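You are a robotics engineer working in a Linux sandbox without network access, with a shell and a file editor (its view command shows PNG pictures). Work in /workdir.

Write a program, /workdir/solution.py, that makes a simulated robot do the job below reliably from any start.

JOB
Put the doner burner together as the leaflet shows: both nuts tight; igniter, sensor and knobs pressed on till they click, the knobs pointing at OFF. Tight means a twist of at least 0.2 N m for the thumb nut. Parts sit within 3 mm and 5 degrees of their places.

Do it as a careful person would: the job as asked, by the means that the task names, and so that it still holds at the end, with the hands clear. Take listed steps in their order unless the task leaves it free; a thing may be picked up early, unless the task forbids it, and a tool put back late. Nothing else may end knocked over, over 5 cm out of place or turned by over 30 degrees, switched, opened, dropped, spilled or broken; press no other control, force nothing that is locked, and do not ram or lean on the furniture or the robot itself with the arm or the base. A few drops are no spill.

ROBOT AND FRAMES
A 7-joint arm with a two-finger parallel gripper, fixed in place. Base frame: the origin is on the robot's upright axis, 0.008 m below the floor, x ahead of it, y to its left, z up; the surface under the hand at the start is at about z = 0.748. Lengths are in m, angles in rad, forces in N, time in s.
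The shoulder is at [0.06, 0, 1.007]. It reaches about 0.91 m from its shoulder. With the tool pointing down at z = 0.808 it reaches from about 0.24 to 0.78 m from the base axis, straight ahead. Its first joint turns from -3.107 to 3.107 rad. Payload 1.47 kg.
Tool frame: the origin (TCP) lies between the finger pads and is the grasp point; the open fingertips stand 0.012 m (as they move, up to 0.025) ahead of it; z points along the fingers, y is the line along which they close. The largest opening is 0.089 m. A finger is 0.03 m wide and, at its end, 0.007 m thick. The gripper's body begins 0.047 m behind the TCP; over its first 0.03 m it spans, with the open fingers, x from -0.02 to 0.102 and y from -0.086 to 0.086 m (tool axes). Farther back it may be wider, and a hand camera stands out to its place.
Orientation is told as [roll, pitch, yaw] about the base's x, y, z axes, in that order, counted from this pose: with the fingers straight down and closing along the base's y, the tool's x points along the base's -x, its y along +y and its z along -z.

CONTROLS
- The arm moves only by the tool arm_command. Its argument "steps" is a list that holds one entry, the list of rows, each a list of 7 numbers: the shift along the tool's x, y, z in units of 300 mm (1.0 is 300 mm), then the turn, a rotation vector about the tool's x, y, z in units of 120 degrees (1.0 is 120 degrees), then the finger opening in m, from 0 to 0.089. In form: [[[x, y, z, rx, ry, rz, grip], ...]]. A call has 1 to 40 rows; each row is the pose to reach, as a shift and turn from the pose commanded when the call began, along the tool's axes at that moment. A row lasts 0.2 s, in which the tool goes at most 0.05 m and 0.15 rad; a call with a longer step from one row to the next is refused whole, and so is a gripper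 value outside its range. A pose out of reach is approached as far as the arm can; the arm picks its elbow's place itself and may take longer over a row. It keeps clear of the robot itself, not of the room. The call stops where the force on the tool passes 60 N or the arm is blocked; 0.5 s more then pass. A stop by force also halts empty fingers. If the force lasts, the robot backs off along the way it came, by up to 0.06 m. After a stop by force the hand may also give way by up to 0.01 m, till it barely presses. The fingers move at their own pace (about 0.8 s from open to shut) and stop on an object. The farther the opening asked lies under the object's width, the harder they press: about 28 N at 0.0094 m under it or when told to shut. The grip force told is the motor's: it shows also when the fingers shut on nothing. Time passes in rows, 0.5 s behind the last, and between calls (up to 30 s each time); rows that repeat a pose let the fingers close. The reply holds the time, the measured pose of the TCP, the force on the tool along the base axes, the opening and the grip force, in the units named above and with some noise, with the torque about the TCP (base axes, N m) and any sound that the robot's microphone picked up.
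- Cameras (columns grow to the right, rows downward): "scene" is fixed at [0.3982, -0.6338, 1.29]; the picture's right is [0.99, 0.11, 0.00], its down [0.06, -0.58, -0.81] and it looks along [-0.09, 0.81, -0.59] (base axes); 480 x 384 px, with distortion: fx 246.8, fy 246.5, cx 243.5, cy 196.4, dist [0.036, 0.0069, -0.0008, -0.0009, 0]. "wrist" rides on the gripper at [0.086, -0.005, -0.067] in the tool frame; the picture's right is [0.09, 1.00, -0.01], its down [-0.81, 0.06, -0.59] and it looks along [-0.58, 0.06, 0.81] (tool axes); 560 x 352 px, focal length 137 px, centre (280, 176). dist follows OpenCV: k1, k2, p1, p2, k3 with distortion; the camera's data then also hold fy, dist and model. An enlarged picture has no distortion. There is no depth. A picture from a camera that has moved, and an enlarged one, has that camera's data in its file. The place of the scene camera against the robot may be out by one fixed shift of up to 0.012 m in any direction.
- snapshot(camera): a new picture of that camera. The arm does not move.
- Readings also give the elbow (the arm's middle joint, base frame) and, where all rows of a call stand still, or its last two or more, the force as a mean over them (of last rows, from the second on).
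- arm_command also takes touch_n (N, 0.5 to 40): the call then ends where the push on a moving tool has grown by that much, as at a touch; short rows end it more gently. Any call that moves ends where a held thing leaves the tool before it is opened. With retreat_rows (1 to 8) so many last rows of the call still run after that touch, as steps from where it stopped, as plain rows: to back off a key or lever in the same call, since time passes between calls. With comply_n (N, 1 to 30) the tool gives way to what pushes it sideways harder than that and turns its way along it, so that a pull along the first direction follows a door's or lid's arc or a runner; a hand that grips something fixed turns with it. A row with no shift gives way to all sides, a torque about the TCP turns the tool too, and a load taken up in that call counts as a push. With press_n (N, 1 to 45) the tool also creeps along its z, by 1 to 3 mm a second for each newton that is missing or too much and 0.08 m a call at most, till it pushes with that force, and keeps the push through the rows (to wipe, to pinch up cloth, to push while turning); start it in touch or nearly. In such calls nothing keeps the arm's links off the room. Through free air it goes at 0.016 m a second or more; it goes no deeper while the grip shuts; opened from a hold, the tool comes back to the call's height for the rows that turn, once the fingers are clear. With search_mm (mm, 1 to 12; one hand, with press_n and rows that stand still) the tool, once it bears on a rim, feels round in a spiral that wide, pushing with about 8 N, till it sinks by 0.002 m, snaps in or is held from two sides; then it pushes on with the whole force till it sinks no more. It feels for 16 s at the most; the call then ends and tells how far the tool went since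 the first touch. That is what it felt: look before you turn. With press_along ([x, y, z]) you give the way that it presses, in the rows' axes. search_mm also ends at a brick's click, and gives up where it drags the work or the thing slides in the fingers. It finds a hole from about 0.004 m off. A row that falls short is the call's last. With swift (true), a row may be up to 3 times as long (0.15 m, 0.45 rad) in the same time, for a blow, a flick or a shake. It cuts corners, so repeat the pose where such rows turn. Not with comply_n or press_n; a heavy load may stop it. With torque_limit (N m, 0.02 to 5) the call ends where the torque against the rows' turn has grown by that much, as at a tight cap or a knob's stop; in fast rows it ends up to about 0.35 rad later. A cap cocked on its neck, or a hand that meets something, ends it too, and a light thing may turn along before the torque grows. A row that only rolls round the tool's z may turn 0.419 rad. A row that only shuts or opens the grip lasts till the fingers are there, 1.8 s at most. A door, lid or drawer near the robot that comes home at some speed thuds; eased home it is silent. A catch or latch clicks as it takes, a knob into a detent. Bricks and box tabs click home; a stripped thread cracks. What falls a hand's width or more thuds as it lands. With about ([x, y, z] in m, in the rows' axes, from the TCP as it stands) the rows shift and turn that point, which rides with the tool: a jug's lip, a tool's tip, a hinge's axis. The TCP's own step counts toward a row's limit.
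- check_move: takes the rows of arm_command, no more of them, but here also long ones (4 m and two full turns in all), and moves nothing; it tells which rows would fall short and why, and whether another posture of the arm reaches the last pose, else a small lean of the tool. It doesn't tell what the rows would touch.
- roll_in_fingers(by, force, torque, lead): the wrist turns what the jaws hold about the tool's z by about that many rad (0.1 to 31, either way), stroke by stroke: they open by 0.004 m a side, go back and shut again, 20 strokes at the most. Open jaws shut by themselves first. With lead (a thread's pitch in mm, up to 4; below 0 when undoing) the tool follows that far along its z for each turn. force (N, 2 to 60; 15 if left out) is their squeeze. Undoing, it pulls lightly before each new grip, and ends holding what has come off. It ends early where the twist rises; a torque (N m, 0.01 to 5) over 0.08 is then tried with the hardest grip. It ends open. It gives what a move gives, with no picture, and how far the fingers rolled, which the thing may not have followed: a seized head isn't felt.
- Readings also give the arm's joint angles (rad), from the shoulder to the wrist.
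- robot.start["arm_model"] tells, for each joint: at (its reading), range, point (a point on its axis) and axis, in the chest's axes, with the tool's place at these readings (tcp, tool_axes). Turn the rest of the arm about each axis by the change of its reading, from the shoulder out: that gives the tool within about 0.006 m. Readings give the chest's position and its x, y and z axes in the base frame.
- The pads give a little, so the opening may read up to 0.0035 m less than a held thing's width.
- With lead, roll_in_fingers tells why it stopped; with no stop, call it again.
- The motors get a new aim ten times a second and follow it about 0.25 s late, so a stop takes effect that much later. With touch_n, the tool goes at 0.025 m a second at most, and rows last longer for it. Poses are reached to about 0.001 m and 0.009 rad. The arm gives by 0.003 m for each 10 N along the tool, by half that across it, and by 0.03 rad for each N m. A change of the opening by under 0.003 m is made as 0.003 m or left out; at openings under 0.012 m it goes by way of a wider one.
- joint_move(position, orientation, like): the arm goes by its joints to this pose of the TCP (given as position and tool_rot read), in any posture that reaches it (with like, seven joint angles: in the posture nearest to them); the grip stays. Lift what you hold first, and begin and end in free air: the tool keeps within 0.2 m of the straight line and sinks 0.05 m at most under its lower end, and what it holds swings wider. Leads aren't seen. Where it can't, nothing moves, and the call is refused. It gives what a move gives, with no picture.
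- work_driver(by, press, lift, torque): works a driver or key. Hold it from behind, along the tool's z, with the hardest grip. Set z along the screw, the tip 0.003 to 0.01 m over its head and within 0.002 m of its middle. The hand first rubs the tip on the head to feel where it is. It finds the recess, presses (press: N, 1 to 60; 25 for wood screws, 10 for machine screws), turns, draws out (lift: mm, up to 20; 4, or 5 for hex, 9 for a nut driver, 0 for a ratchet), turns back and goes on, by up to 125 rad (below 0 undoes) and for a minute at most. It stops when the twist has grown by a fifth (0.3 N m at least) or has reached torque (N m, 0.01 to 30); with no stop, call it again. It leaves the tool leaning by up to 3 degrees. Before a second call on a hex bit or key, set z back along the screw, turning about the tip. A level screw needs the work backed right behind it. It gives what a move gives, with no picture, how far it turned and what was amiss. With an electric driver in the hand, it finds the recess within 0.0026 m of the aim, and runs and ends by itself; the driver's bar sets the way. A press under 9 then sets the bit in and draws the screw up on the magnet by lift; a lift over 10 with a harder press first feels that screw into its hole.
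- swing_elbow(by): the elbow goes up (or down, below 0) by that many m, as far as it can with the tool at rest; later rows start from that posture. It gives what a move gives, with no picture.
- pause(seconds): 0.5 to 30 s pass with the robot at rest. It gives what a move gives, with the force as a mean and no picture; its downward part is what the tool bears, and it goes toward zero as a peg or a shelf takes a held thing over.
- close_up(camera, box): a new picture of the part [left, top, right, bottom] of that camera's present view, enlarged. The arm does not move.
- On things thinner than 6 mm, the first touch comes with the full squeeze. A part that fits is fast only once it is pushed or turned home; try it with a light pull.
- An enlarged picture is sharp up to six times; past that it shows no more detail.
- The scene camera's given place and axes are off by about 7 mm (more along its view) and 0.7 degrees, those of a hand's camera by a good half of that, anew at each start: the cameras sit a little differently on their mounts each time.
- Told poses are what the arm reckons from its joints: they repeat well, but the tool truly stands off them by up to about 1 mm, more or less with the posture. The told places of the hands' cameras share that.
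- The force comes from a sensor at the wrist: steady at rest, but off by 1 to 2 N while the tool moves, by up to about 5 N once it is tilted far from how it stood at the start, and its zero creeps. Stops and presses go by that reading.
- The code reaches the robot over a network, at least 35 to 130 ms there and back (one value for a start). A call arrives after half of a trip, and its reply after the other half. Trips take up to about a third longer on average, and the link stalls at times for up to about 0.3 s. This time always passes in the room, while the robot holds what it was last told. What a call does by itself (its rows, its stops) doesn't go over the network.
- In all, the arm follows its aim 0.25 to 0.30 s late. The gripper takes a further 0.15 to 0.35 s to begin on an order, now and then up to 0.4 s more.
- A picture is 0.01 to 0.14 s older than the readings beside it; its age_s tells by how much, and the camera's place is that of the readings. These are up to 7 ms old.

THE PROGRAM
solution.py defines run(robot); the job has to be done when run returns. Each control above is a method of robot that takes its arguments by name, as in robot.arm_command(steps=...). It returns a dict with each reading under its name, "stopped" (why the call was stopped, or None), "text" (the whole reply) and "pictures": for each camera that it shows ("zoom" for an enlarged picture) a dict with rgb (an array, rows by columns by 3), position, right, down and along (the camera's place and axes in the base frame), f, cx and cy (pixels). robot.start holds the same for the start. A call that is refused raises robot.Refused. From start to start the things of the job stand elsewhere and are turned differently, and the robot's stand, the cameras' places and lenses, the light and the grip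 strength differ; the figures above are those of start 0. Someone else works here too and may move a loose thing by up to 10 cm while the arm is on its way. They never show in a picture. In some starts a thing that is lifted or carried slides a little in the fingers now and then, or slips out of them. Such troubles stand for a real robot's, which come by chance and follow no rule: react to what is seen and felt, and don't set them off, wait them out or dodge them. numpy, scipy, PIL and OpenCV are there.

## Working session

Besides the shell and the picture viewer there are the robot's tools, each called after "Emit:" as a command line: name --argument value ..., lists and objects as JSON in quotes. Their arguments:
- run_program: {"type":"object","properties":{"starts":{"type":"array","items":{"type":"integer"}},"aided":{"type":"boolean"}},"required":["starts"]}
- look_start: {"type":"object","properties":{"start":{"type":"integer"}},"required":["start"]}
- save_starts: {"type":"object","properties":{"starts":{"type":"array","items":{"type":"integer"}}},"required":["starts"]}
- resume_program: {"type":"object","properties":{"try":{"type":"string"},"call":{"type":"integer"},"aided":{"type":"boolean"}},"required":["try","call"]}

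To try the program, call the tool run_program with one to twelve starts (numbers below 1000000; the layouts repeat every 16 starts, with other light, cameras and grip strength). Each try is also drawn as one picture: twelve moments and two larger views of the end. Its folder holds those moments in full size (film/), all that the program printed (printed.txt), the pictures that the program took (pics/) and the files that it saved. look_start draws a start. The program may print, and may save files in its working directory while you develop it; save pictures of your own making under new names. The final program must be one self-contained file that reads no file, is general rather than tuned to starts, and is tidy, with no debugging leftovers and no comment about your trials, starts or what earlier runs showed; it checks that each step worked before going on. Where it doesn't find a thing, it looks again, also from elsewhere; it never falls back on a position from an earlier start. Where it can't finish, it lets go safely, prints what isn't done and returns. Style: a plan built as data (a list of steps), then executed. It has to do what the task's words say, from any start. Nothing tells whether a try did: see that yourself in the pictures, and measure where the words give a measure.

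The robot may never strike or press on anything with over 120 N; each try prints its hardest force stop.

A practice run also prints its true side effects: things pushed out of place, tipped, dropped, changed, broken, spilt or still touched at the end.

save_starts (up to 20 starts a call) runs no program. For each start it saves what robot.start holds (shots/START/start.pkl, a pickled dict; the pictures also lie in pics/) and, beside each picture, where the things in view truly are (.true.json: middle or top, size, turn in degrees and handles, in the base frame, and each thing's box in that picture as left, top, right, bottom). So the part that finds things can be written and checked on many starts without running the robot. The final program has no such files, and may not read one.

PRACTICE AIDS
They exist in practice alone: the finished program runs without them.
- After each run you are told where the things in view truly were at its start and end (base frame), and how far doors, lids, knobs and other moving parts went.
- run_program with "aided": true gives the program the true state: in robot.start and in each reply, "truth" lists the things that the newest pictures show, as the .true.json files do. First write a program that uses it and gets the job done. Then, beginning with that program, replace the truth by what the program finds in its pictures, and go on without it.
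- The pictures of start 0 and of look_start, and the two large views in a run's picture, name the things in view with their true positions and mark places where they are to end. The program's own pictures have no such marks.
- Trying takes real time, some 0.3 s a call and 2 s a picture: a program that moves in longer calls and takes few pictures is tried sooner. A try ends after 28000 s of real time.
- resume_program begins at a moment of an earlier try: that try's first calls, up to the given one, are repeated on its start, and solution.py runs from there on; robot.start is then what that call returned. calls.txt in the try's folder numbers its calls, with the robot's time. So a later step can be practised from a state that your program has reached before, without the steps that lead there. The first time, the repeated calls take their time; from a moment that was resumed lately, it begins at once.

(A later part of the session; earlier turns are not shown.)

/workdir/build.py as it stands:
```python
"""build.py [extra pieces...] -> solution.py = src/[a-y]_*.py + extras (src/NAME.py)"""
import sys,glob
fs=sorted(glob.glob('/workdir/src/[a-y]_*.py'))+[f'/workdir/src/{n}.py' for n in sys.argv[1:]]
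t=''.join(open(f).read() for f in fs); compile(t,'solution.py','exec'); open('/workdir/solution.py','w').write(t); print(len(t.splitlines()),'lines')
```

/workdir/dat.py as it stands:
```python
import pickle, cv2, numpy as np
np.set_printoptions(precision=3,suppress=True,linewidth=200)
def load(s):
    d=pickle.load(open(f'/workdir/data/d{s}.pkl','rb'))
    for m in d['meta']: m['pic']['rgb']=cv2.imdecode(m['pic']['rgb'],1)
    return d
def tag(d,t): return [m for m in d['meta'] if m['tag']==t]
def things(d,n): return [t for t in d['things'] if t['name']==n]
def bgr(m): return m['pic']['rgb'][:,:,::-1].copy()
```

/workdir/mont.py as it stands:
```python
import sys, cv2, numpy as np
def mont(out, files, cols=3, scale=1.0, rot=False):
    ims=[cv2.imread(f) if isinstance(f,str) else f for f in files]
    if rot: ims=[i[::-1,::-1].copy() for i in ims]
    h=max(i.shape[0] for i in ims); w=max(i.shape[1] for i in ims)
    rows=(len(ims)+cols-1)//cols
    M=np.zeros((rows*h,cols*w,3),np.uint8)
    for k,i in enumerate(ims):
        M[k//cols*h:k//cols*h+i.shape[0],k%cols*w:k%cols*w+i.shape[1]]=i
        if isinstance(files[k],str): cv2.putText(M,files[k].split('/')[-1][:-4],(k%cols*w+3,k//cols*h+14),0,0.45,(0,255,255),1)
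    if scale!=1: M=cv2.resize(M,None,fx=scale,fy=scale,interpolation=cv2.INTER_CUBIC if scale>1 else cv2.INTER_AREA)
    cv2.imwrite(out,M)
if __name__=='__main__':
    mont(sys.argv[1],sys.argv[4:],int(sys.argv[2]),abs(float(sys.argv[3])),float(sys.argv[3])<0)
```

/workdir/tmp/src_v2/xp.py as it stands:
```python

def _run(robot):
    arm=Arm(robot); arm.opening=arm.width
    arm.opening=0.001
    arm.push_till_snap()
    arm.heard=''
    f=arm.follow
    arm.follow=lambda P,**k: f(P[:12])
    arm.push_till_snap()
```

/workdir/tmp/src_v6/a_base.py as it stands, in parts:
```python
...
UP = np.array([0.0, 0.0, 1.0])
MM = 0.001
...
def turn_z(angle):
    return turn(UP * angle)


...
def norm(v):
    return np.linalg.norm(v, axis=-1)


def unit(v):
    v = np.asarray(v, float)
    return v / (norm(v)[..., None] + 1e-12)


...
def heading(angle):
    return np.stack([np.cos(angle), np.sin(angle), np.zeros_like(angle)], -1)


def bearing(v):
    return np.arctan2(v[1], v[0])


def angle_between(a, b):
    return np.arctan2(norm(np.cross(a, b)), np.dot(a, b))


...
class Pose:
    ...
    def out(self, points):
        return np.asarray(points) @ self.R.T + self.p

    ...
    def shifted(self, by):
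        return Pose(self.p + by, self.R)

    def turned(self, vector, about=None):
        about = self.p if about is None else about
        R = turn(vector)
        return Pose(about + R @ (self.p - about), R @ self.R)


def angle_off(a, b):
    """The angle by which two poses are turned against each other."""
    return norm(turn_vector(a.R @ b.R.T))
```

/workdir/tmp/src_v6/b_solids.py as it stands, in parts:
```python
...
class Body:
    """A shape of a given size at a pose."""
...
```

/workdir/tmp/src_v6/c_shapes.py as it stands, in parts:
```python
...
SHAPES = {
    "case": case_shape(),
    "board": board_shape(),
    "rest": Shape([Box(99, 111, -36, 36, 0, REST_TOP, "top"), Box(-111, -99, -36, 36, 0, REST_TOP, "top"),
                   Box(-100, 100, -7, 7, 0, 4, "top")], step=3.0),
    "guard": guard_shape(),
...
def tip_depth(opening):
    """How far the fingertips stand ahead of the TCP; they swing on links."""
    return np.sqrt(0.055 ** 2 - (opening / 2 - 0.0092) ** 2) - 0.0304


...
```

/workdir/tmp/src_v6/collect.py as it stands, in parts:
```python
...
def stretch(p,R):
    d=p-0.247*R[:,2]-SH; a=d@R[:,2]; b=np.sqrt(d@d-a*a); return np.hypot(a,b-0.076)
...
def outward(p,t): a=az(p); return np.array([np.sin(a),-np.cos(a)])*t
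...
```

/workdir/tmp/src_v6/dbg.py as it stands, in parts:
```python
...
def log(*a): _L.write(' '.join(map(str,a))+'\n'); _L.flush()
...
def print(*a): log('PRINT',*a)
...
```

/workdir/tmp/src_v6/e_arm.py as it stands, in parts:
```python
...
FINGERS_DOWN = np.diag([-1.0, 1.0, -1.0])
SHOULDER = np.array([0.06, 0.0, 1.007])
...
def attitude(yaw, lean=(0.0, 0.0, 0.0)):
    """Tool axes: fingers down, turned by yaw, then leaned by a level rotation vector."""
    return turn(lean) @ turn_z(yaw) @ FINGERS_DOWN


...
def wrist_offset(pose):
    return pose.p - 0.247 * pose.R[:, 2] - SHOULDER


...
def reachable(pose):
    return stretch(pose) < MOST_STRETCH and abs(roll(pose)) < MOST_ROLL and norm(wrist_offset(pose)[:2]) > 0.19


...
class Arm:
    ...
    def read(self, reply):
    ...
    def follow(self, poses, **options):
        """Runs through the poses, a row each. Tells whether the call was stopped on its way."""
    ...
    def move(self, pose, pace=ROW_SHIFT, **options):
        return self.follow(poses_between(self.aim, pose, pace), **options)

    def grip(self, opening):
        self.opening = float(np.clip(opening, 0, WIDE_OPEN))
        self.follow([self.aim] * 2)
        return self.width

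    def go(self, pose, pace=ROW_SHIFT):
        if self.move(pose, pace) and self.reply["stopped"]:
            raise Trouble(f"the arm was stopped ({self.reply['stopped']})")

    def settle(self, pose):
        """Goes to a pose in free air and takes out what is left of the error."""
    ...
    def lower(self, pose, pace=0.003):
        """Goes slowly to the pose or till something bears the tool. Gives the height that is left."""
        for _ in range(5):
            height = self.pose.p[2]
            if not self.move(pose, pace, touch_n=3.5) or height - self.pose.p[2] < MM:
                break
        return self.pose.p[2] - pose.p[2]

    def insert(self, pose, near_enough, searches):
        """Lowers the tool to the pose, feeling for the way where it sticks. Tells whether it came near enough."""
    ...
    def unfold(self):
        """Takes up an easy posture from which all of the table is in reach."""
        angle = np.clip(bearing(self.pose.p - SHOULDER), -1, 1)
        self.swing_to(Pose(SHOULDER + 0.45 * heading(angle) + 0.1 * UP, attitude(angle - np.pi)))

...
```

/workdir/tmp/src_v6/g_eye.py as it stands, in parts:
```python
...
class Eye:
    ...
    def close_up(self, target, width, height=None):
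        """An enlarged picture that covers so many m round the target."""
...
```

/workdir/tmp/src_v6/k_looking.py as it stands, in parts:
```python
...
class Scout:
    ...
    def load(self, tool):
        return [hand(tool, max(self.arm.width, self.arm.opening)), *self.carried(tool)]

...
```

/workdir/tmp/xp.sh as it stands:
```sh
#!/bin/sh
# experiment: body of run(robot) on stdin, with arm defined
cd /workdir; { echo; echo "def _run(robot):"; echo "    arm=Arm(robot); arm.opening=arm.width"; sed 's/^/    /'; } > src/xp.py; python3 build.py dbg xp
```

```bash
cd /workdir && sh tmp/xp.sh <<'E'
arm.opening=arm.width-0.0105
log('RESULT',arm.reply['joint angles'])
angle=np.clip(bearing(arm.pose.p - SHOULDER), -1, 1)
home=Pose(SHOULDER + 0.45 * heading(angle) + 0.1 * UP, attitude(angle - np.pi))
def jm(pose,like):
    o=Rotation.from_matrix(pose.R @ FINGERS_DOWN).as_euler("xyz")
    try:
        arm.read(robot.joint_move(position=pose.p.tolist(), orientation=o.tolist(), like=np.array(like).tolist())); arm.aim=arm.pose
        log('RESULT ok',arm.reply['joint angles'])
    except robot.Refused as e: log('RESULT refused',e)
jm(home,[angle,0.1,0,1.9,0,1.2,0])
st=home.turned(outward(home.p,1.3),home.p+0.247*UP)
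jm(st,[angle,0.1,0,1.9,0,0,0])
jm(home,[angle,0.1,0,1.9,0,1.2,0])
E
```

```text
2042 lines
```

Emit:
resume_program --try "026_start76" --call 815

```text
start 76: the program ran to its end; ended at 1541 s after 3 calls; force stops 0; side effects: st knob1 is still touched; picture: runs/027_start76/film.png
truly, at the start (base frame, m): burner case middle [0.698, -0.09, 0.784], turned -84.0 degrees; burner tile middle [0.637, 0.158, 0.744], turned 86.0 degrees; burner tile middle [0.709, 0.232, 0.744], turned -52.0 degrees; burner tile middle [0.634, 0.283, 0.744], turned 135.0 degrees; burner tile middle [0.336, 0.062, 0.744], turned 71.0 degrees; burner guard middle [0.516, -0.097, 0.756], turned 88.0 degrees; spacer middle [0.462, -0.196, 0.749], turned 55.0 degrees; spacer middle [0.454, -0.275, 0.749], turned 105.0 degrees; thumb nut middle [0.729, -0.359, 0.745], turned 96.0 degrees; gas knob middle [0.501, -0.425, 0.761], turned -119.0 degrees; spark igniter middle [0.609, -0.474, 0.773], turned -102.0 degrees; thumb nut middle [0.438, -0.353, 0.745], turned -79.0 degrees; gas knob middle [0.4, -0.479, 0.752], turned 93.0 degrees; flame sensor middle [0.574, -0.551, 0.773], turned 1.0 degrees; parts board middle [0.555, -0.45, 0.749], turned -94.0 degrees; guard rest middle [0.533, -0.085, 0.745], turned -89.0 degrees
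truly, at the end (base frame, m): burner case middle [0.698, -0.09, 0.784], turned -84.0 degrees; burner tile middle [0.736, -0.11, 0.79], turned -84.0 degrees; burner tile middle [0.73, -0.038, 0.79], turned -84.0 degrees; burner tile middle [0.745, -0.183, 0.79], turned 96.0 degrees; burner tile middle [0.723, 0.034, 0.79], turned -84.0 degrees; burner guard middle [0.58, -0.092, 0.749], turned 93.0 degrees; spacer middle [0.717, 0.094, 0.795], turned -16.0 degrees; thumb nut middle [0.718, 0.094, 0.831], turned 133.0 degrees; gas knob middle [0.501, -0.425, 0.761], turned -119.0 degrees; spark igniter middle [0.68, -0.006, 0.811], turned -165.0 degrees; thumb nut middle [0.75, -0.242, 0.831], turned -168.0 degrees; gas knob middle [0.438, -0.275, 0.837], turned -106.0 degrees; guard rest middle [0.526, -0.082, 0.745], turned -87.0 degrees; parts board middle [0.555, -0.45, 0.749], turned -94.0 degrees
```

```bash
cd /workdir && cut -c1-330 runs/027_start76/log.txt; grep -n " 1084.4 \| 1089.7 " runs/026_start70/calls.txt
```

```text
  t1540.7 __init__<_run [ 0.4414 -0.2644  0.8502] y-2.47 l0.50 q3 1.34 q7 -3.06 F [ 0.1 -0.4 -0.1] T [0.06 0.02 0.05] w39.2 24 out of reach, approached as far as the arm can: row 1 (row 1: joint 7 at its end (1 is at the shoulder); short by 0.01 m and 0.0 rad)
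RESULT [-1.316, 0.922, 1.337, 2.1, 1.604, -1.318, -3.061]
RESULT refused it found no way there; nothing moved
RESULT refused it found no way there; nothing moved
RESULT refused it found no way there; nothing moved
END
611:611 1084.4 s swing_elbow
612:612 1084.4 s close_up
613:613 1089.7 s arm_command
```

```bash
cd /workdir && sh tmp/xp.sh <<'E'
arm.opening=arm.width-0.0105
log('RESULT',arm.reply['joint angles'])
angle=np.clip(bearing(arm.pose.p - SHOULDER), -1, 1)
home=Pose(SHOULDER + 0.45 * heading(angle) + 0.1 * UP, attitude(angle - np.pi))
def jm(pose,like):
    o=Rotation.from_matrix(pose.R @ FINGERS_DOWN).as_euler("xyz")
    try:
        arm.read(robot.joint_move(position=pose.p.tolist(), orientation=o.tolist(), like=np.array(like).tolist())); arm.aim=arm.pose
        log('RESULT ok',arm.reply['joint angles']); return True
    except robot.Refused as e: log('RESULT refused',e)
arm.follow([arm.aim.turned(arm.aim.R[:,2]*a) for a in np.linspace(0,0.8,8)])
log('RESULT',arm.reply['joint angles'])
arm.move(arm.aim.shifted(0.22*UP),0.015)
log('RESULT',arm.reply['joint angles'])
if not jm(home,[angle,0.1,0,1.9,0,1.2,0]):
    st=home.turned(outward(home.p,1.3),home.p+0.247*UP)
    jm(st,[angle,0.1,0,1.9,0,0,0])
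    jm(home,[angle,0.1,0,1.9,0,1.2,0])
E
```

```text
2046 lines
```

Emit:
resume_program --try "026_start76" --call 815

```text
start 76: the program ran to its end; ended at 1547 s after 5 calls; force stops 0; side effects: st knob1 is still touched; picture: runs/028_start76/film.png
truly, at the start (base frame, m): burner case middle [0.698, -0.09, 0.784], turned -84.0 degrees; burner tile middle [0.637, 0.158, 0.744], turned 86.0 degrees; burner tile middle [0.709, 0.232, 0.744], turned -52.0 degrees; burner tile middle [0.634, 0.283, 0.744], turned 135.0 degrees; burner tile middle [0.336, 0.062, 0.744], turned 71.0 degrees; burner guard middle [0.516, -0.097, 0.756], turned 88.0 degrees; spacer middle [0.462, -0.196, 0.749], turned 55.0 degrees; spacer middle [0.454, -0.275, 0.749], turned 105.0 degrees; thumb nut middle [0.729, -0.359, 0.745], turned 96.0 degrees; gas knob middle [0.501, -0.425, 0.761], turned -119.0 degrees; spark igniter middle [0.609, -0.474, 0.773], turned -102.0 degrees; thumb nut middle [0.438, -0.353, 0.745], turned -79.0 degrees; gas knob middle [0.4, -0.479, 0.752], turned 93.0 degrees; flame sensor middle [0.574, -0.551, 0.773], turned 1.0 degrees; parts board middle [0.555, -0.45, 0.749], turned -94.0 degrees; guard rest middle [0.533, -0.085, 0.745], turned -89.0 degrees
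truly, at the end (base frame, m): burner case middle [0.698, -0.09, 0.784], turned -84.0 degrees; burner tile middle [0.736, -0.11, 0.79], turned -84.0 degrees; burner tile middle [0.73, -0.038, 0.79], turned -84.0 degrees; burner tile middle [0.745, -0.183, 0.79], turned 96.0 degrees; burner tile middle [0.723, 0.034, 0.79], turned -84.0 degrees; burner guard middle [0.58, -0.092, 0.749], turned 93.0 degrees; spacer middle [0.717, 0.094, 0.795], turned -16.0 degrees; thumb nut middle [0.718, 0.094, 0.831], turned 133.0 degrees; gas knob middle [0.501, -0.425, 0.761], turned -119.0 degrees; spark igniter middle [0.68, -0.006, 0.811], turned -165.0 degrees; thumb nut middle [0.75, -0.242, 0.831], turned -168.0 degrees; gas knob middle [0.437, -0.271, 1.054], turned -136.0 degrees; guard rest middle [0.526, -0.082, 0.745], turned -87.0 degrees; parts board middle [0.555, -0.45, 0.749], turned -94.0 degrees
```

```bash
cd /workdir && cut -c1-330 runs/028_start76/log.txt
```

```text
  t1540.7 __init__<_run [ 0.4414 -0.2644  0.8502] y-2.47 l0.50 q3 1.34 q7 -3.06 F [ 0.1 -0.4 -0.1] T [0.06 0.02 0.05] w39.2 24 out of reach, approached as far as the arm can: row 1 (row 1: joint 7 at its end (1 is at the shoulder); short by 0.01 m and 0.0 rad)
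RESULT [-1.316, 0.922, 1.337, 2.1, 1.604, -1.318, -3.061]
  t1543.0 _run [ 0.4411 -0.2641  0.8501] y3.01 l0.50 q3 1.32 q7 -2.26 F [ 0.2 -0.6 -0.2] T [0.09 0.03 0.05] w39.2 24
RESULT [-1.309, 0.901, 1.321, 2.101, 1.618, -1.299, -2.26]
  t1546.6 _run [ 0.441  -0.2637  1.0695] y3.02 l0.49 q3 1.54 q7 -2.78 F [ 0.3 -0.6 -0.3] T [0.07 0.03 0.03] w39.2 24
RESULT [-1.372, 0.625, 1.543, 1.628, 2.021, -1.525, -2.779]
RESULT refused it found no way there; nothing moved
RESULT refused it found no way there; nothing moved
RESULT refused it found no way there; nothing moved
END
```

```bash
cd /workdir && python3 - <<'E'
import pickle
s=pickle.load(open('shots/0/start.pkl','rb'))
open('tmp/model.txt','w').write(repr(s['arm_model']))
E
{ echo "M=robot.start.get('arm_model') or $(cat tmp/model.txt)"; cat <<'E'
arm.opening=arm.width-0.0105
log('RESULT',arm.reply['joint angles'])
angle=np.clip(bearing(arm.pose.p - SHOULDER), -1, 1)
def fk(q):
    tool=Pose(np.array(M['tcp']),np.array(M['tool_axes']).T)
    for a,at,p,ax in list(zip(q,M['at'],M['point'],M['axis']))[::-1]:
        tool=tool.turned(np.array(ax)*(a-at),np.array(p))
    return tool.shifted(arm.reply['chest position'])
def jm(pose,like):
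    o=Rotation.from_matrix(pose.R @ FINGERS_DOWN).as_euler("xyz")
    try:
        arm.read(robot.joint_move(position=pose.p.tolist(), orientation=o.tolist(), like=np.array(like).tolist())); arm.aim=arm.pose
        log('RESULT ok',like,arm.reply['joint angles']); return True
    except robot.Refused as e: log('RESULT refused',like,pose.p,e)
log('RESULT fk',fk(arm.reply['joint angles']).p,angle_off(fk(arm.reply['joint angles']),arm.pose))
arm.follow([arm.aim.turned(arm.aim.R[:,2]*a) for a in np.linspace(0,0.8,8)])
arm.move(arm.aim.shifted(0.22*UP),0.015)
log('RESULT',arm.reply['joint angles'])
for q in np.linspace(arm.reply['joint angles'],[angle,0,0,1.75,0,1.39,0],6)[1:]: jm(fk(q),q)
E
} | sh tmp/xp.sh
```

```text
2048 lines
```

Emit:
resume_program --try "026_start76" --call 815

```text
start 76: the program ran to its end; ended at 1548 s after 7 calls; force stops 0; side effects: st knob1 is still touched; picture: runs/029_start76/film.png
truly, at the start (base frame, m): burner case middle [0.698, -0.09, 0.784], turned -84.0 degrees; burner tile middle [0.637, 0.158, 0.744], turned 86.0 degrees; burner tile middle [0.709, 0.232, 0.744], turned -52.0 degrees; burner tile middle [0.634, 0.283, 0.744], turned 135.0 degrees; burner tile middle [0.336, 0.062, 0.744], turned 71.0 degrees; burner guard middle [0.516, -0.097, 0.756], turned 88.0 degrees; spacer middle [0.462, -0.196, 0.749], turned 55.0 degrees; spacer middle [0.454, -0.275, 0.749], turned 105.0 degrees; thumb nut middle [0.729, -0.359, 0.745], turned 96.0 degrees; gas knob middle [0.501, -0.425, 0.761], turned -119.0 degrees; spark igniter middle [0.609, -0.474, 0.773], turned -102.0 degrees; thumb nut middle [0.438, -0.353, 0.745], turned -79.0 degrees; gas knob middle [0.4, -0.479, 0.752], turned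 93.0 degrees; flame sensor middle [0.574, -0.551, 0.773], turned 1.0 degrees; parts board middle [0.555, -0.45, 0.749], turned -94.0 degrees; guard rest middle [0.533, -0.085, 0.745], turned -89.0 degrees
truly, at the end (base frame, m): burner case middle [0.698, -0.09, 0.784], turned -84.0 degrees; burner tile middle [0.736, -0.11, 0.79], turned -84.0 degrees; burner tile middle [0.73, -0.038, 0.79], turned -84.0 degrees; burner tile middle [0.745, -0.183, 0.79], turned 96.0 degrees; burner tile middle [0.723, 0.034, 0.79], turned -84.0 degrees; burner guard middle [0.58, -0.092, 0.749], turned 93.0 degrees; spacer middle [0.749, -0.242, 0.795], turned 119.0 degrees; spacer middle [0.717, 0.094, 0.795], turned -16.0 degrees; thumb nut middle [0.718, 0.094, 0.831], turned 133.0 degrees; gas knob middle [0.501, -0.425, 0.761], turned -119.0 degrees; spark igniter middle [0.68, -0.006, 0.811], turned -165.0 degrees; thumb nut middle [0.75, -0.242, 0.831], turned -168.0 degrees; gas knob middle [0.588, -0.346, 1.091], turned -102.0 degrees; flame sensor middle [0.694, -0.151, 0.811], turned 24.0 degrees; parts board middle [0.555, -0.45, 0.749], turned -94.0 degrees; guard rest middle [0.526, -0.082, 0.745], turned -87.0 degrees
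```

```bash
cd /workdir && cut -c1-230 runs/029_start76/log.txt
```

```text
  t1540.7 __init__<_run [ 0.4414 -0.2644  0.8502] y-2.47 l0.50 q3 1.34 q7 -3.06 F [ 0.1 -0.4 -0.1] T [0.06 0.02 0.05] w39.2 24 out of reach, approached as far as the arm can: row 1 (row 1: joint 7 at its end (1 is at the shoulder)
RESULT [-1.316, 0.922, 1.337, 2.1, 1.604, -1.318, -3.061]
RESULT fk [ 0.4418 -0.2638  0.8505] 0.001786016097249399
  t1543.0 _run [ 0.441  -0.2642  0.8502] y3.01 l0.50 q3 1.32 q7 -2.26 F [ 0.2 -0.5 -0.5] T [0.05 0.03 0.04] w39.2 24
  t1546.7 _run [ 0.4412 -0.2635  1.0703] y3.02 l0.50 q3 1.55 q7 -2.78 F [ 0.1 -0.7 -0.2] T [0.1  0.03 0.04] w39.2 24
RESULT [-1.374, 0.627, 1.548, 1.632, 2.016, -1.527, -2.777]
  t1548.2 jm<_run [ 0.5837 -0.3364  1.1047] y2.80 l1.01 q3 1.20 q7 -2.23 F [ 0.  -0.6  0.8] T [0.11 0.06 0.08] w39.2 24
RESULT ok [-1.2204  0.5016  1.2384  1.6556  1.6128 -0.9436 -2.2216] [-1.197, 0.475, 1.196, 1.653, 1.642, -0.92, -2.227]
RESULT refused [-1.0669  0.3762  0.9288  1.6792  1.2096 -0.3602 -1.6662] [ 0.693  -0.3187  1.1701] it found no way there; nothing moved
RESULT refused [-0.9133  0.2508  0.6192  1.7028  0.8064  0.2232 -1.1108] [ 0.7227 -0.2507  1.1665] it found no way there; nothing moved
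RESULT refused [-0.7597  0.1254  0.3096  1.7264  0.4032  0.8066 -0.5554] [ 0.6408 -0.2314  1.1026] it found no way there; nothing moved
RESULT refused [-0.6062  0.      0.      1.75    0.      1.39    0.    ] [ 0.4543 -0.2733  1.0685] it found no way there; nothing moved
END
```

```bash
cd /workdir && { echo "M=robot.start.get('arm_model') or $(cat tmp/model.txt)"; cat <<'E'
arm.opening=arm.width-0.0105
log('RESULT',arm.reply['joint angles'])
angle=np.clip(bearing(arm.pose.p - SHOULDER), -1, 1)
def fk(q):
    tool=Pose(np.array(M['tcp']),Rotation.from_matrix(np.array(M['tool_axes']).T).as_matrix())
    for a,at,p,ax in list(zip(q,M['at'],M['point'],M['axis']))[::-1]:
        tool=tool.turned(np.array(ax)*(a-at),np.array(p))
    return tool.shifted(arm.reply['chest position'])
def jm(pose,like):
    o=Rotation.from_matrix(pose.R @ FINGERS_DOWN).as_euler("xyz")
    try:
        arm.read(robot.joint_move(position=pose.p.tolist(), orientation=o.tolist(), like=np.array(like).tolist())); arm.aim=arm.pose
        log('RESULT ok',like,arm.reply['joint angles']); return True
    except robot.Refused as e: log('RESULT refused',like,pose.p,e)
for bend in (-0.7,1.39):
    P=[fk(q) for q in np.linspace(arm.reply['joint angles'],[angle,0,0,1.75,0,bend,0],40)[1:]]
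    for i in range(0,39,10):
        arm.follow(P[i:i+10]); log('RESULT',arm.reply['joint angles'])
jm(fk([angle,0.1,0,1.9,0,1.2,0]),[angle,0.1,0,1.9,0,1.2,0])
E
} | sh tmp/xp.sh
```

```text
2048 lines
```

Emit:
resume_program --try "026_start76" --call 815

```text
start 76: the program ran to its end; ended at 1564 s after 9 calls; force stops 0; side effects: st knob1 is still touched; picture: runs/030_start76/film.png
truly, at the start (base frame, m): burner case middle [0.698, -0.09, 0.784], turned -84.0 degrees; burner tile middle [0.637, 0.158, 0.744], turned 86.0 degrees; burner tile middle [0.709, 0.232, 0.744], turned -52.0 degrees; burner tile middle [0.634, 0.283, 0.744], turned 135.0 degrees; burner tile middle [0.336, 0.062, 0.744], turned 71.0 degrees; burner guard middle [0.516, -0.097, 0.756], turned 88.0 degrees; spacer middle [0.462, -0.196, 0.749], turned 55.0 degrees; spacer middle [0.454, -0.275, 0.749], turned 105.0 degrees; thumb nut middle [0.729, -0.359, 0.745], turned 96.0 degrees; gas knob middle [0.501, -0.425, 0.761], turned -119.0 degrees; spark igniter middle [0.609, -0.474, 0.773], turned -102.0 degrees; thumb nut middle [0.438, -0.353, 0.745], turned -79.0 degrees; gas knob middle [0.4, -0.479, 0.752], turned 93.0 degrees; flame sensor middle [0.574, -0.551, 0.773], turned 1.0 degrees; parts board middle [0.555, -0.45, 0.749], turned -94.0 degrees; guard rest middle [0.533, -0.085, 0.745], turned -89.0 degrees
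truly, at the end (base frame, m): burner case middle [0.698, -0.09, 0.784], turned -84.0 degrees; burner tile middle [0.736, -0.11, 0.79], turned -84.0 degrees; burner tile middle [0.73, -0.038, 0.79], turned -84.0 degrees; burner tile middle [0.745, -0.183, 0.79], turned 96.0 degrees; burner tile middle [0.723, 0.034, 0.79], turned -84.0 degrees; burner guard middle [0.58, -0.092, 0.749], turned 93.0 degrees; spacer middle [0.717, 0.094, 0.795], turned -16.0 degrees; thumb nut middle [0.718, 0.094, 0.831], turned 133.0 degrees; gas knob middle [0.501, -0.425, 0.761], turned -119.0 degrees; spark igniter middle [0.68, -0.006, 0.811], turned -165.0 degrees; thumb nut middle [0.75, -0.242, 0.831], turned -168.0 degrees; gas knob middle [0.454, -0.272, 0.96], turned 164.0 degrees; flame sensor middle [0.694, -0.151, 0.811], turned 24.0 degrees; parts board middle [0.555, -0.45, 0.749], turned -94.0 degrees; guard rest middle [0.526, -0.082, 0.745], turned -87.0 degrees
```

```bash
cd /workdir && cut -c1-200 runs/030_start76/log.txt
```

```text
  t1540.7 __init__<_run [ 0.4414 -0.2644  0.8502] y-2.47 l0.50 q3 1.34 q7 -3.06 F [ 0.1 -0.4 -0.1] T [0.06 0.02 0.05] w39.2 24 out of reach, approached as far as the arm can: row 1 (row 1: joint 7 at 
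RESULT [-1.316, 0.922, 1.337, 2.1, 1.604, -1.318, -3.061]
  t1543.4 _run [ 0.519  -0.3743  0.9461] y-3.03 l1.02 q3 1.14 q7 -2.34 F [ 0.2 -0.6  0.7] T [0.14 0.05 0.07] w39.2 24
RESULT [-1.223, 0.805, 1.14, 1.997, 1.126, -1.274, -2.34]
  t1546.1 _run [ 0.5795 -0.418   1.1311] y2.87 l1.51 q3 1.26 q7 -1.87 F [ 0.  -0.4  0.8] T [0.08 0.05 0.08] w39.2 23
RESULT [-1.318, 0.775, 1.264, 1.854, 0.674, -1.234, -1.866]
  t1548.7 _run [ 0.5887 -0.385   1.3413] y2.66 l1.88 q3 1.59 q7 -1.54 F [-0.1 -1.2  1.9] T [0.07 0.19 0.18] w39.2 23
RESULT [-1.497, 0.742, 1.592, 1.742, 0.389, -1.056, -1.541]
  t1551.1 _run [ 0.5369 -0.3289  1.5038] y2.53 l2.09 q3 2.00 q7 -1.41 F [-0.5 -1.4  1.8] T [-0.04  0.2   0.19] w39.2 23
RESULT [-1.691, 0.737, 2.0, 1.658, 0.396, -0.86, -1.405]
  t1553.9 _run [ 0.7274 -0.207   1.3358] y-3.00 l1.62 q3 1.56 q7 -1.41 F [-0.5 -0.6  1. ] T [-0.05  0.18  0.12] w39.2 23
RESULT [-1.389, 0.581, 1.56, 1.635, 0.62, -0.298, -1.408]
  t1556.6 _run [ 0.7429 -0.1754  1.1472] y-2.96 l0.99 q3 0.70 q7 -0.85 F [-0.4 -0.7  0.4] T [0.04 0.06 0.11] w39.2 24
RESULT [-0.906, 0.283, 0.705, 1.693, 0.45, 0.326, -0.855]
  t1559.2 _run [ 0.6252 -0.229   1.059 ] y3.01 l0.42 q3 0.43 q7 -0.34 F [-0.1 -0.2  0. ] T [0.05 0.03 0.05] w39.2 23
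RESULT [-0.826, 0.166, 0.429, 1.731, 0.103, 0.871, -0.335]
  t1562.4 _run [ 0.4549 -0.2731  1.068 ] y2.54 l0.00 q3 0.28 q7 -0.00 F [ 0.  -0.3 -0.8] T [0.05 0.02 0.04] w39.2 23
RESULT [-0.881, 0.0, 0.278, 1.751, 0.0, 1.388, -0.003]
  t1564.5 jm<_run [ 0.4607 -0.2773  0.9707] y2.53 l0.05 q3 0.00 q7 0.00 F [ 0.2 -0.5 -0.6] T [0.08 0.07 0.04] w39.2 24
RESULT ok [np.float64(-0.6061715544165773), 0.1, 0, 1.9, 0, 1.2, 0] [-0.606, 0.098, 0.0, 1.902, 0.0, 1.196, 0.002]
END
```

```bash
cd /workdir && sed -i 's/for bend in (-0.7,1.39)/for bend in (1.39,)/' src/xp.py && python3 build.py dbg xp
```

```text
2048 lines
```

Emit:
resume_program --try "026_start76" --call 815

```text
start 76: the program ran to its end; ended at 1547 s after 4 calls; force stops 0; side effects: st knob1 is still touched; picture: runs/031_start76/film.png
truly, at the start (base frame, m): burner case middle [0.698, -0.09, 0.784], turned -84.0 degrees; burner tile middle [0.637, 0.158, 0.744], turned 86.0 degrees; burner tile middle [0.709, 0.232, 0.744], turned -52.0 degrees; burner tile middle [0.634, 0.283, 0.744], turned 135.0 degrees; burner tile middle [0.336, 0.062, 0.744], turned 71.0 degrees; burner guard middle [0.516, -0.097, 0.756], turned 88.0 degrees; spacer middle [0.462, -0.196, 0.749], turned 55.0 degrees; spacer middle [0.454, -0.275, 0.749], turned 105.0 degrees; thumb nut middle [0.729, -0.359, 0.745], turned 96.0 degrees; gas knob middle [0.501, -0.425, 0.761], turned -119.0 degrees; spark igniter middle [0.609, -0.474, 0.773], turned -102.0 degrees; thumb nut middle [0.438, -0.353, 0.745], turned -79.0 degrees; gas knob middle [0.4, -0.479, 0.752], turned 93.0 degrees; flame sensor middle [0.574, -0.551, 0.773], turned 1.0 degrees; parts board middle [0.555, -0.45, 0.749], turned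 -94.0 degrees; guard rest middle [0.533, -0.085, 0.745], turned -89.0 degrees
truly, at the end (base frame, m): burner case middle [0.698, -0.09, 0.784], turned -84.0 degrees; burner tile middle [0.736, -0.11, 0.79], turned -84.0 degrees; burner tile middle [0.73, -0.038, 0.79], turned -84.0 degrees; burner tile middle [0.745, -0.183, 0.79], turned 96.0 degrees; burner tile middle [0.723, 0.034, 0.79], turned -84.0 degrees; burner guard middle [0.58, -0.092, 0.749], turned 93.0 degrees; spacer middle [0.717, 0.094, 0.795], turned -16.0 degrees; thumb nut middle [0.718, 0.094, 0.831], turned 133.0 degrees; gas knob middle [0.501, -0.425, 0.761], turned -119.0 degrees; spark igniter middle [0.68, -0.006, 0.811], turned -165.0 degrees; thumb nut middle [0.75, -0.242, 0.831], turned -168.0 degrees; gas knob middle [0.696, -0.259, 0.938], turned -68.0 degrees; flame sensor middle [0.694, -0.151, 0.811], turned 24.0 degrees; burner leaflet middle [0.943, -0.122, 0.874], turned -92.0 degrees; parts board middle [0.555, -0.45, 0.749], turned -94.0 degrees; guard rest middle [0.526, -0.082, 0.745], turned -87.0 degrees
```

```bash
cd /workdir && cut -c1-200 runs/031_start76/log.txt; sh tmp/xp.sh <<'E'
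def guard():
    T=robot._r.snapshot(camera='wrist')['truth']; return [t for t in T if t['name']=='burner guard'][0]
t=guard(); log('RESULT',t)
sc=max(t['size'])/0.352
g=Body('guard',SHAPES['guard'],Pose(np.array([0.5621,0.1386,0.7498-0.004*sc]),turn_z(np.radians(100))),sc)
w=32.2*sc*MM
tool=Pose(g.out([0,0,0.8])+UP*tip_depth(w),attitude(np.radians(190)))
arm.opening=w+0.005
arm.go(tool.shifted(0.05*UP)); arm.settle(tool.shifted(0.015*UP)); log('RESULT left',arm.lower(tool))
log('RESULT grip',arm.grip(w-0.0105),w)
robot._r.close_up(camera='wrist',box=[200,100,360,200])
arm.go(arm.aim.shifted(0.02*UP),0.008); log('RESULT',guard())
arm.go(arm.aim.shifted(0.1*UP),0.025); log('RESULT',guard())
for s in (1,-1,1,-1): arm.go(arm.aim.shifted([-0.1*s,0.1*s,0]).turned(UP*0.5*s),0.035); log('RESULT',guard())
E
```

```text
  t1540.7 __init__<_run [ 0.4414 -0.2644  0.8502] y-2.47 l0.50 q3 1.34 q7 -3.06 F [ 0.1 -0.4 -0.1] T [0.06 0.02 0.05] w39.2 24 out of reach, approached as far as the arm can: row 1 (row 1: joint 7 at 
RESULT [-1.316, 0.922, 1.337, 2.1, 1.604, -1.318, -3.061]
  t1543.4 _run [ 0.6102 -0.2981  0.8786] y-2.79 l0.81 q3 1.36 q7 -2.56 F [-0.2 -0.6  0.3] T [0.1  0.05 0.1 ] w39.2 24
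RESULT [-1.314, 1.058, 1.363, 1.944, 1.124, -0.956, -2.559]
  t1546.0 _run [ 0.6899 -0.2588  0.9525] y-2.87 l0.86 q3 1.59 q7 -3.06 F [-0.4 -0.5  0.7] T [0.05 0.07 0.07] w39.2 23
RESULT [-1.216, 1.192, 1.593, 1.443, 1.653, -0.826, -3.06]
  t1546.8 _run [ 0.6894 -0.2572  0.9533] y-2.88 l0.85 q3 1.69 q7 -3.06 F [-0.4 -0.5 -0.2] T [ 0.04 -0.01  0.08] w39.2 23 out of reach, approached as far as the arm can: row 1 (row 1: joint 7 at its en
RESULT [-1.203, 1.279, 1.688, 1.431, 1.567, -0.916, -3.063]
CRASH Traceback (most recent call last):
  File "solution.py", line 2023, in run
    try: _run(Spy(robot))
         ~~~~^^^^^^^^^^^^
  File "solution.py", line 2047, in _run
    arm.follow(P[i:i+10]); log('RESULT',arm.reply['joint angles'])
    ~~~~~~~~~~^^^^^^^^^^^
  File "solution.py", line 651, in follow
    reply = self.read(self.robot.arm_command(steps=[np.round(rows, 8).tolist()], **options))
                      ~~~~~~~~~~~~~~~~~~~~~~^^^^^^^^^^^^^^^^^^^^^^^^^^^^^^^^^^^^^^^^^^^^^^^
           ~~~~~~~~~~~~^^
Refused: row 1 steps farther than a row can; nothing moved

END
2042 lines
```

Emit:
resume_program --try "026_start70" --call 613 --aided true

```text
start 70: the program ran to its end; ended at 1102 s after 1 calls; force stops 0; side effects: none; picture: runs/032_start70/film.png
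truly, at the start (base frame, m): burner case middle [0.678, 0.138, 0.793], turned -80.0 degrees; burner tile middle [0.605, 0.526, 0.753], turned 151.0 degrees; burner tile middle [0.594, 0.443, 0.753], turned -33.0 degrees; burner tile middle [0.513, 0.38, 0.753], turned -2.0 degrees; burner tile middle [0.378, 0.187, 0.753], turned -12.0 degrees; burner guard middle [0.474, 0.124, 0.764], turned 87.0 degrees; spacer middle [0.493, -0.129, 0.766], turned -79.0 degrees; spacer middle [0.74, -0.291, 0.757], turned -171.0 degrees; thumb nut middle [0.482, -0.213, 0.761], turned -171.0 degrees; gas knob middle [0.548, -0.21, 0.769], turned 32.0 degrees; spark igniter middle [0.625, -0.23, 0.781], turned 138.0 degrees; thumb nut middle [0.322, -0.283, 0.753], turned 114.0 degrees; gas knob middle [0.581, -0.324, 0.769], turned -35.0 degrees; flame sensor middle [0.61, -0.303, 0.781], turned 61.0 degrees; guard rest middle [0.487, 0.114, 0.753], turned -80.0 degrees
truly, at the end (base frame, m):
```

```bash
cd /workdir && cut -c1-230 runs/032_start70/log.txt
```

```text
  t1101.4 __init__<_run [0.4966 0.2216 0.8967] y-2.77 l0.00 q3 0.68 q7 0.21 F [ 0.2 -0.5 -0.5] T [0.08 0.01 0.01] w47.5 0 hardest press of base, trunk or arm so far: 34 N stops so far: 3
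CRASH Traceback (most recent call last):
  File "solution.py", line 2023, in run
    try: _run(Spy(robot))
         ~~~~^^^^^^^^^^^^
  File "solution.py", line 2031, in _run
    t=guard(); log('RESULT',t)
  File "solution.py", line 2030, in guard
    T=robot._r.snapshot(camera='wrist')['truth']; return [t for t in T if t['name']=='burner guard'][0]
                                                         ~~~~~~~~~~~~~~~~~~~~~~~~~~~~~~~~~~~~~~~~~~~^^^
IndexError: list index out of range

END
```

```bash
cd /workdir && grep -c "hardest press" runs/02[3-6]*/log.txt | grep -v ":0"; grep -m2 "hardest press" runs/026_start70/log.txt | cut -c1-400; ls runs/032_start70 runs/032_start70/pics
```

```text
runs/032_start70:
calls.txt
film
film.png
log.txt
pics
printed.txt
solution.py

runs/032_start70/pics:
664_wrist.json
664_wrist.png
```

View /workdir/runs/032_start70/film.png

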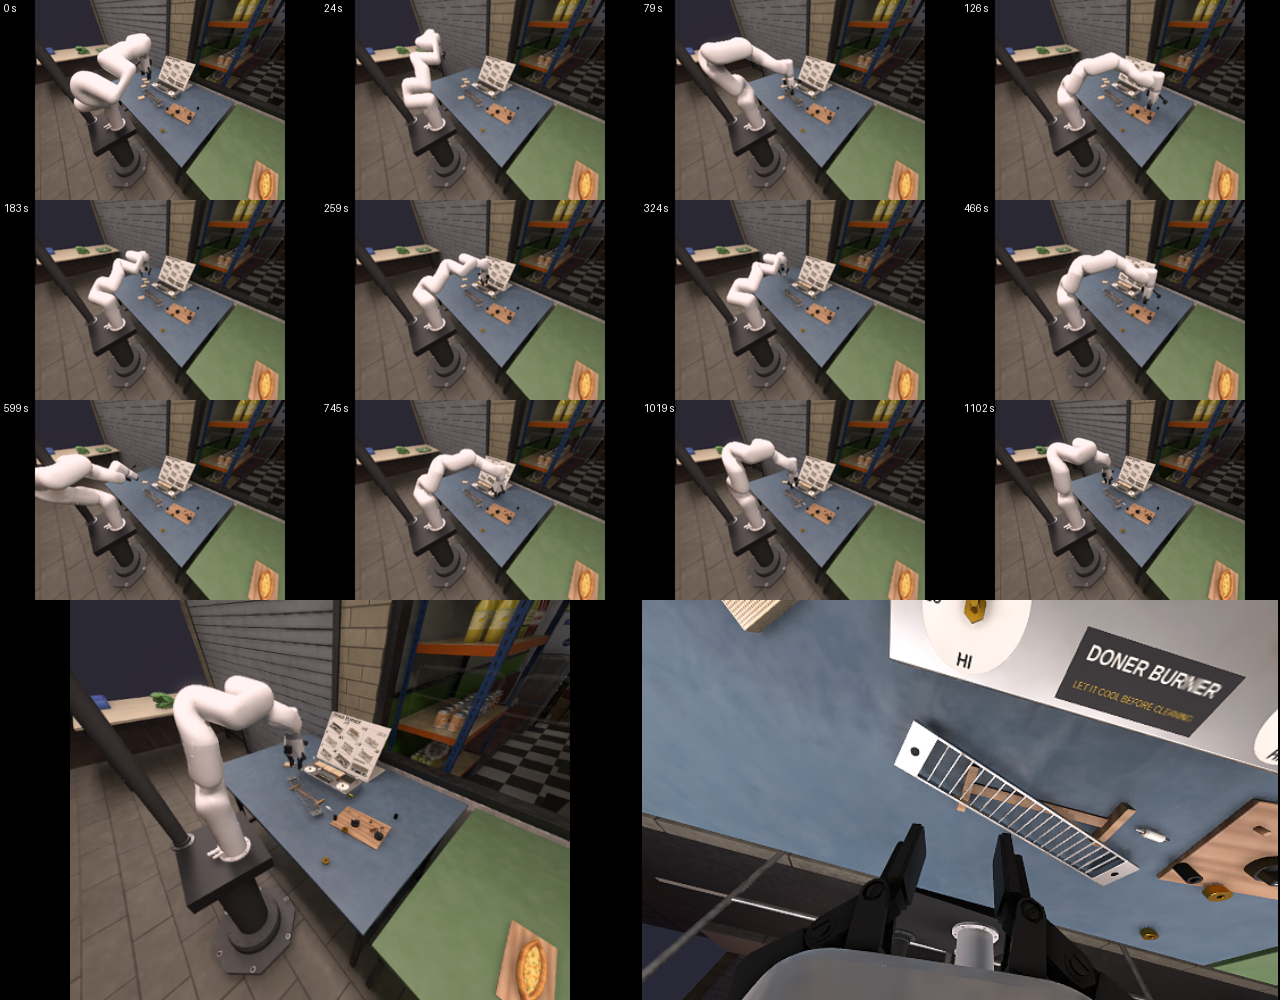

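```bash
cd /workdir && cat > tmp/k1.py <<'E'
import sys; sys.path.insert(0,'/workdir')
from lib import *
def wrist(pose):
    z=pose.R[:,2]; fl=wrist_offset(pose); f=unit(fl)
    for _ in range(6):
        u=unit(f-(f@z)*z); W=fl-0.076*u; d=norm(W)
        el=np.arcsin(W[2]/d)-np.arccos(min((d*d+0.0347)/(0.7024*d),1))-0.2225
        f=np.cos(el)*heading(bearing(W))+np.sin(el)*UP
    u=unit(f-(f@z)*z)
    return angle_between(f,z),-bearing(u@pose.R)
if __name__=='__main__':
  for lean in (0.5,0.9):
    for z in (0.76,0.88):
        print('lean',lean,'z',z)
        for r in (0.35,0.45,0.55,0.65,0.75):
            row=[]
            for side in np.radians([0,30,60,75,90,105,120]):
                p=Pose(np.array([0.06+r,0,z]),attitude(-np.pi+side,np.cross(heading(side),UP)*lean))
                b,q=wrist(p); row.append('%.2f/%5.2f%s'%(b,q,'*' if stretch(p)>0.642 else ' '))
            print(r,'  '.join(row))
E
python3 tmp/k1.py; cat runs/02[56]*/log.txt | grep -E "^  t" | awk '{for(i=1;i<=NF;i++) if($i=="q3"){q=$(i+1); l=substr($(i-1),2); if(q<0)q=-q; k=int(q*2)/2; n[k]++}} END {for(k in n) print k,n[k]}' | sort -n; grep -E "t(58[5-9]|59[0-9]|60[0-9])\." runs/026_start70/log.txt | cut -c1-140
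```

```text
lean 0.5 z 0.76
0.35 0.07/ 3.14   0.24/-2.33   0.48/-2.35   0.60/-2.41   0.71/-2.48   0.80/-2.57   0.89/-2.67 
0.45 0.06/-0.00   0.23/-1.93   0.51/-2.17   0.65/-2.25   0.78/-2.35   0.90/-2.46   1.01/-2.58 
0.55 0.23/-0.00   0.25/-1.58   0.57/-1.96   0.74/-2.08   0.90/-2.20   1.05/-2.33   1.19/-2.47 
0.65 0.02/-0.00   0.32/-1.33   0.69/-1.74   0.88/-1.89   1.08/-2.03   1.30/-2.17   1.56/-2.31*
0.75 0.27/-0.00   0.49/-1.01   0.93/-1.48   1.28/-1.60*  1.42/-1.82*  1.54/-2.04*  1.65/-2.25*
lean 0.5 z 0.88
0.35 0.15/-0.00   0.39/-1.21   0.74/-1.82   0.89/-2.02   1.01/-2.20   1.12/-2.37   1.21/-2.52 
0.45 0.08/-0.00   0.35/-1.27   0.71/-1.78   0.88/-1.97   1.02/-2.14   1.16/-2.30   1.27/-2.46 
0.55 0.14/-0.00   0.39/-1.18   0.76/-1.69   0.94/-1.87   1.11/-2.05   1.27/-2.21   1.42/-2.38 
0.65 0.27/-0.00   0.49/-1.03   0.86/-1.56   1.07/-1.75   1.28/-1.92   1.50/-2.08   1.83/-2.21*
0.75 0.48/-0.00   0.67/-0.87   1.10/-1.37   1.44/-1.52*  1.57/-1.75*  1.69/-1.97*  1.80/-2.20*
lean 0.9 z 0.76
0.35 0.73/ 3.14   0.77/-2.94   0.90/-2.81   0.99/-2.77   1.09/-2.76   1.20/-2.77   1.31/-2.81 
0.45 0.59/ 3.14   0.68/-2.82   0.88/-2.65   1.01/-2.62   1.15/-2.61   1.30/-2.63   1.45/-2.69 
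0.55 0.43/ 3.14   0.58/-2.65   0.87/-2.47   1.04/-2.44   1.24/-2.44   1.44/-2.47   1.67/-2.52 
0.65 0.23/ 3.14   0.49/-2.40   0.89/-2.25   1.12/-2.22   1.38/-2.21   1.76/-2.16*  1.91/-2.32*
0.75 0.05/-0.00   0.44/-2.01   0.96/-1.95   1.35/-1.83*  1.56/-1.98*  1.75/-2.13*  1.90/-2.29*
lean 0.9 z 0.88
0.35 0.15/ 3.14   0.53/-2.24   1.02/-2.36   1.17/-2.44   1.31/-2.52   1.44/-2.59   1.55/-2.68 
0.45 0.20/ 3.14   0.51/-2.33   0.95/-2.31   1.14/-2.36   1.32/-2.41   1.49/-2.49   1.65/-2.57 
0.55 0.13/ 3.14   0.47/-2.23   0.94/-2.20   1.16/-2.23   1.37/-2.28   1.60/-2.34   1.83/-2.42 
0.65 0.02/-0.00   0.45/-2.03   0.96/-2.03   1.22/-2.06   1.50/-2.09   1.89/-2.04*  2.05/-2.22*
0.75 0.27/-0.00   0.45/-1.71   1.04/-1.79   1.46/-1.70*  1.67/-1.86*  1.86/-2.02*  2.02/-2.20*
0 8289
0.5 721
1 36
1.5 36
2 27
2.5 43
3 1
  t585.6 go<pick [0.3687 0.2133 0.7946] y-2.62 l0.79 q3 0.47 q7 -0.16 F [ 0.  -0.4 -0.8] T [ 0.09 -0.09  0.02] w7.9 2
  t586.1 go<fly_over [0.3686 0.2132 0.7987] y-2.62 l0.79 q3 0.47 q7 -0.15 F [ 0.  -0.2 -0.7] T [ 0.06 -0.07  0.01] w2.9 0 stopped in row 1: 
  t587.9 rise<free_hand [0.3682 0.213  0.8887] y-2.62 l0.79 q3 0.41 q7 0.08 F [ 0.1 -0.2 -0.8] T [ 0.07 -0.08  0.  ] w2.9 0
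  t590.7 go<fly_over [0.3753 0.2249 0.8509] y2.94 l0.01 q3 0.51 q7 0.77 F [ 0.  -0.2 -0.4] T [ 0.04 -0.02  0.01] w2.9 0
  t593.8 go<fly_over [0.3761 0.2134 0.8516] y-1.74 l0.00 q3 0.37 q7 -0.86 F [ 0.2 -0.1 -0.2] T [0.03 0.02 0.01] w2.9 0
  t605.2 go<fly_over [0.3716 0.2126 0.8497] y-2.60 l0.79 q3 0.03 q7 -0.07 F [-0.1 -0.4 -0.6] T [ 0.09 -0.06  0.03] w26.6 0
  t606.5 go<settle [0.3718 0.2125 0.7991] y-2.60 l0.79 q3 0.02 q7 0.01 F [ 0.1 -0.2 -0.6] T [ 0.07 -0.05  0.01] w26.6 0
  t607.3 go<settle [0.3715 0.2129 0.7994] y-2.60 l0.79 q3 0.02 q7 0.00 F [ 0.  -0.3 -0.6] T [ 0.08 -0.06  0.02] w26.6 0
  t608.9 lower<pick [0.371  0.213  0.7755] y-2.60 l0.79 q3 -0.02 q7 0.04 F [ 0.  -0.4 -0.5] T [ 0.08 -0.05  0.04] w26.6 0
```

```bash
cd /workdir
sh tmp/xp.sh <<'E'
def guard():
    T=robot._r.snapshot(camera='wrist')['truth']; return [{k:t[k] for k in ('centre','yaw','tilt','size')} for t in T if t['name']=='burner guard'][0]
arm.unfold(); arm.go(Pose(np.array([0.45,0.1,1.0]),attitude(np.pi)))
t=guard(); log('RESULT',t)
sc=max(t['size'])/0.352; yaw=np.radians(t['yaw'])
g=Body('guard',SHAPES['guard'],Pose(np.array(t['centre'])-0.004*sc*UP,turn_z(yaw)),sc)
w=32.2*sc*MM
tool=Pose(g.out([0,0,0.8])+UP*tip_depth(w),attitude(yaw+np.pi/2))
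arm.opening=w+0.005
arm.go(tool.shifted(0.05*UP)); arm.settle(tool.shifted(0.015*UP)); log('RESULT left',arm.lower(tool))
log('RESULT grip',arm.grip(w-0.0105),w)
robot._r.close_up(camera='wrist',box=[200,160,360,260])
arm.go(arm.aim.shifted(0.02*UP),0.008); log('RESULT',guard())
arm.go(arm.aim.shifted(0.1*UP),0.025); log('RESULT',guard())
for s in (1,-1,1,-1): arm.go(arm.aim.shifted([-0.05*s,0.1*s,0]).turned(UP*0.5*s),0.035); log('RESULT',guard())
robot._r.close_up(camera='wrist',box=[200,160,360,260])
E
```

```text
2044 lines
```

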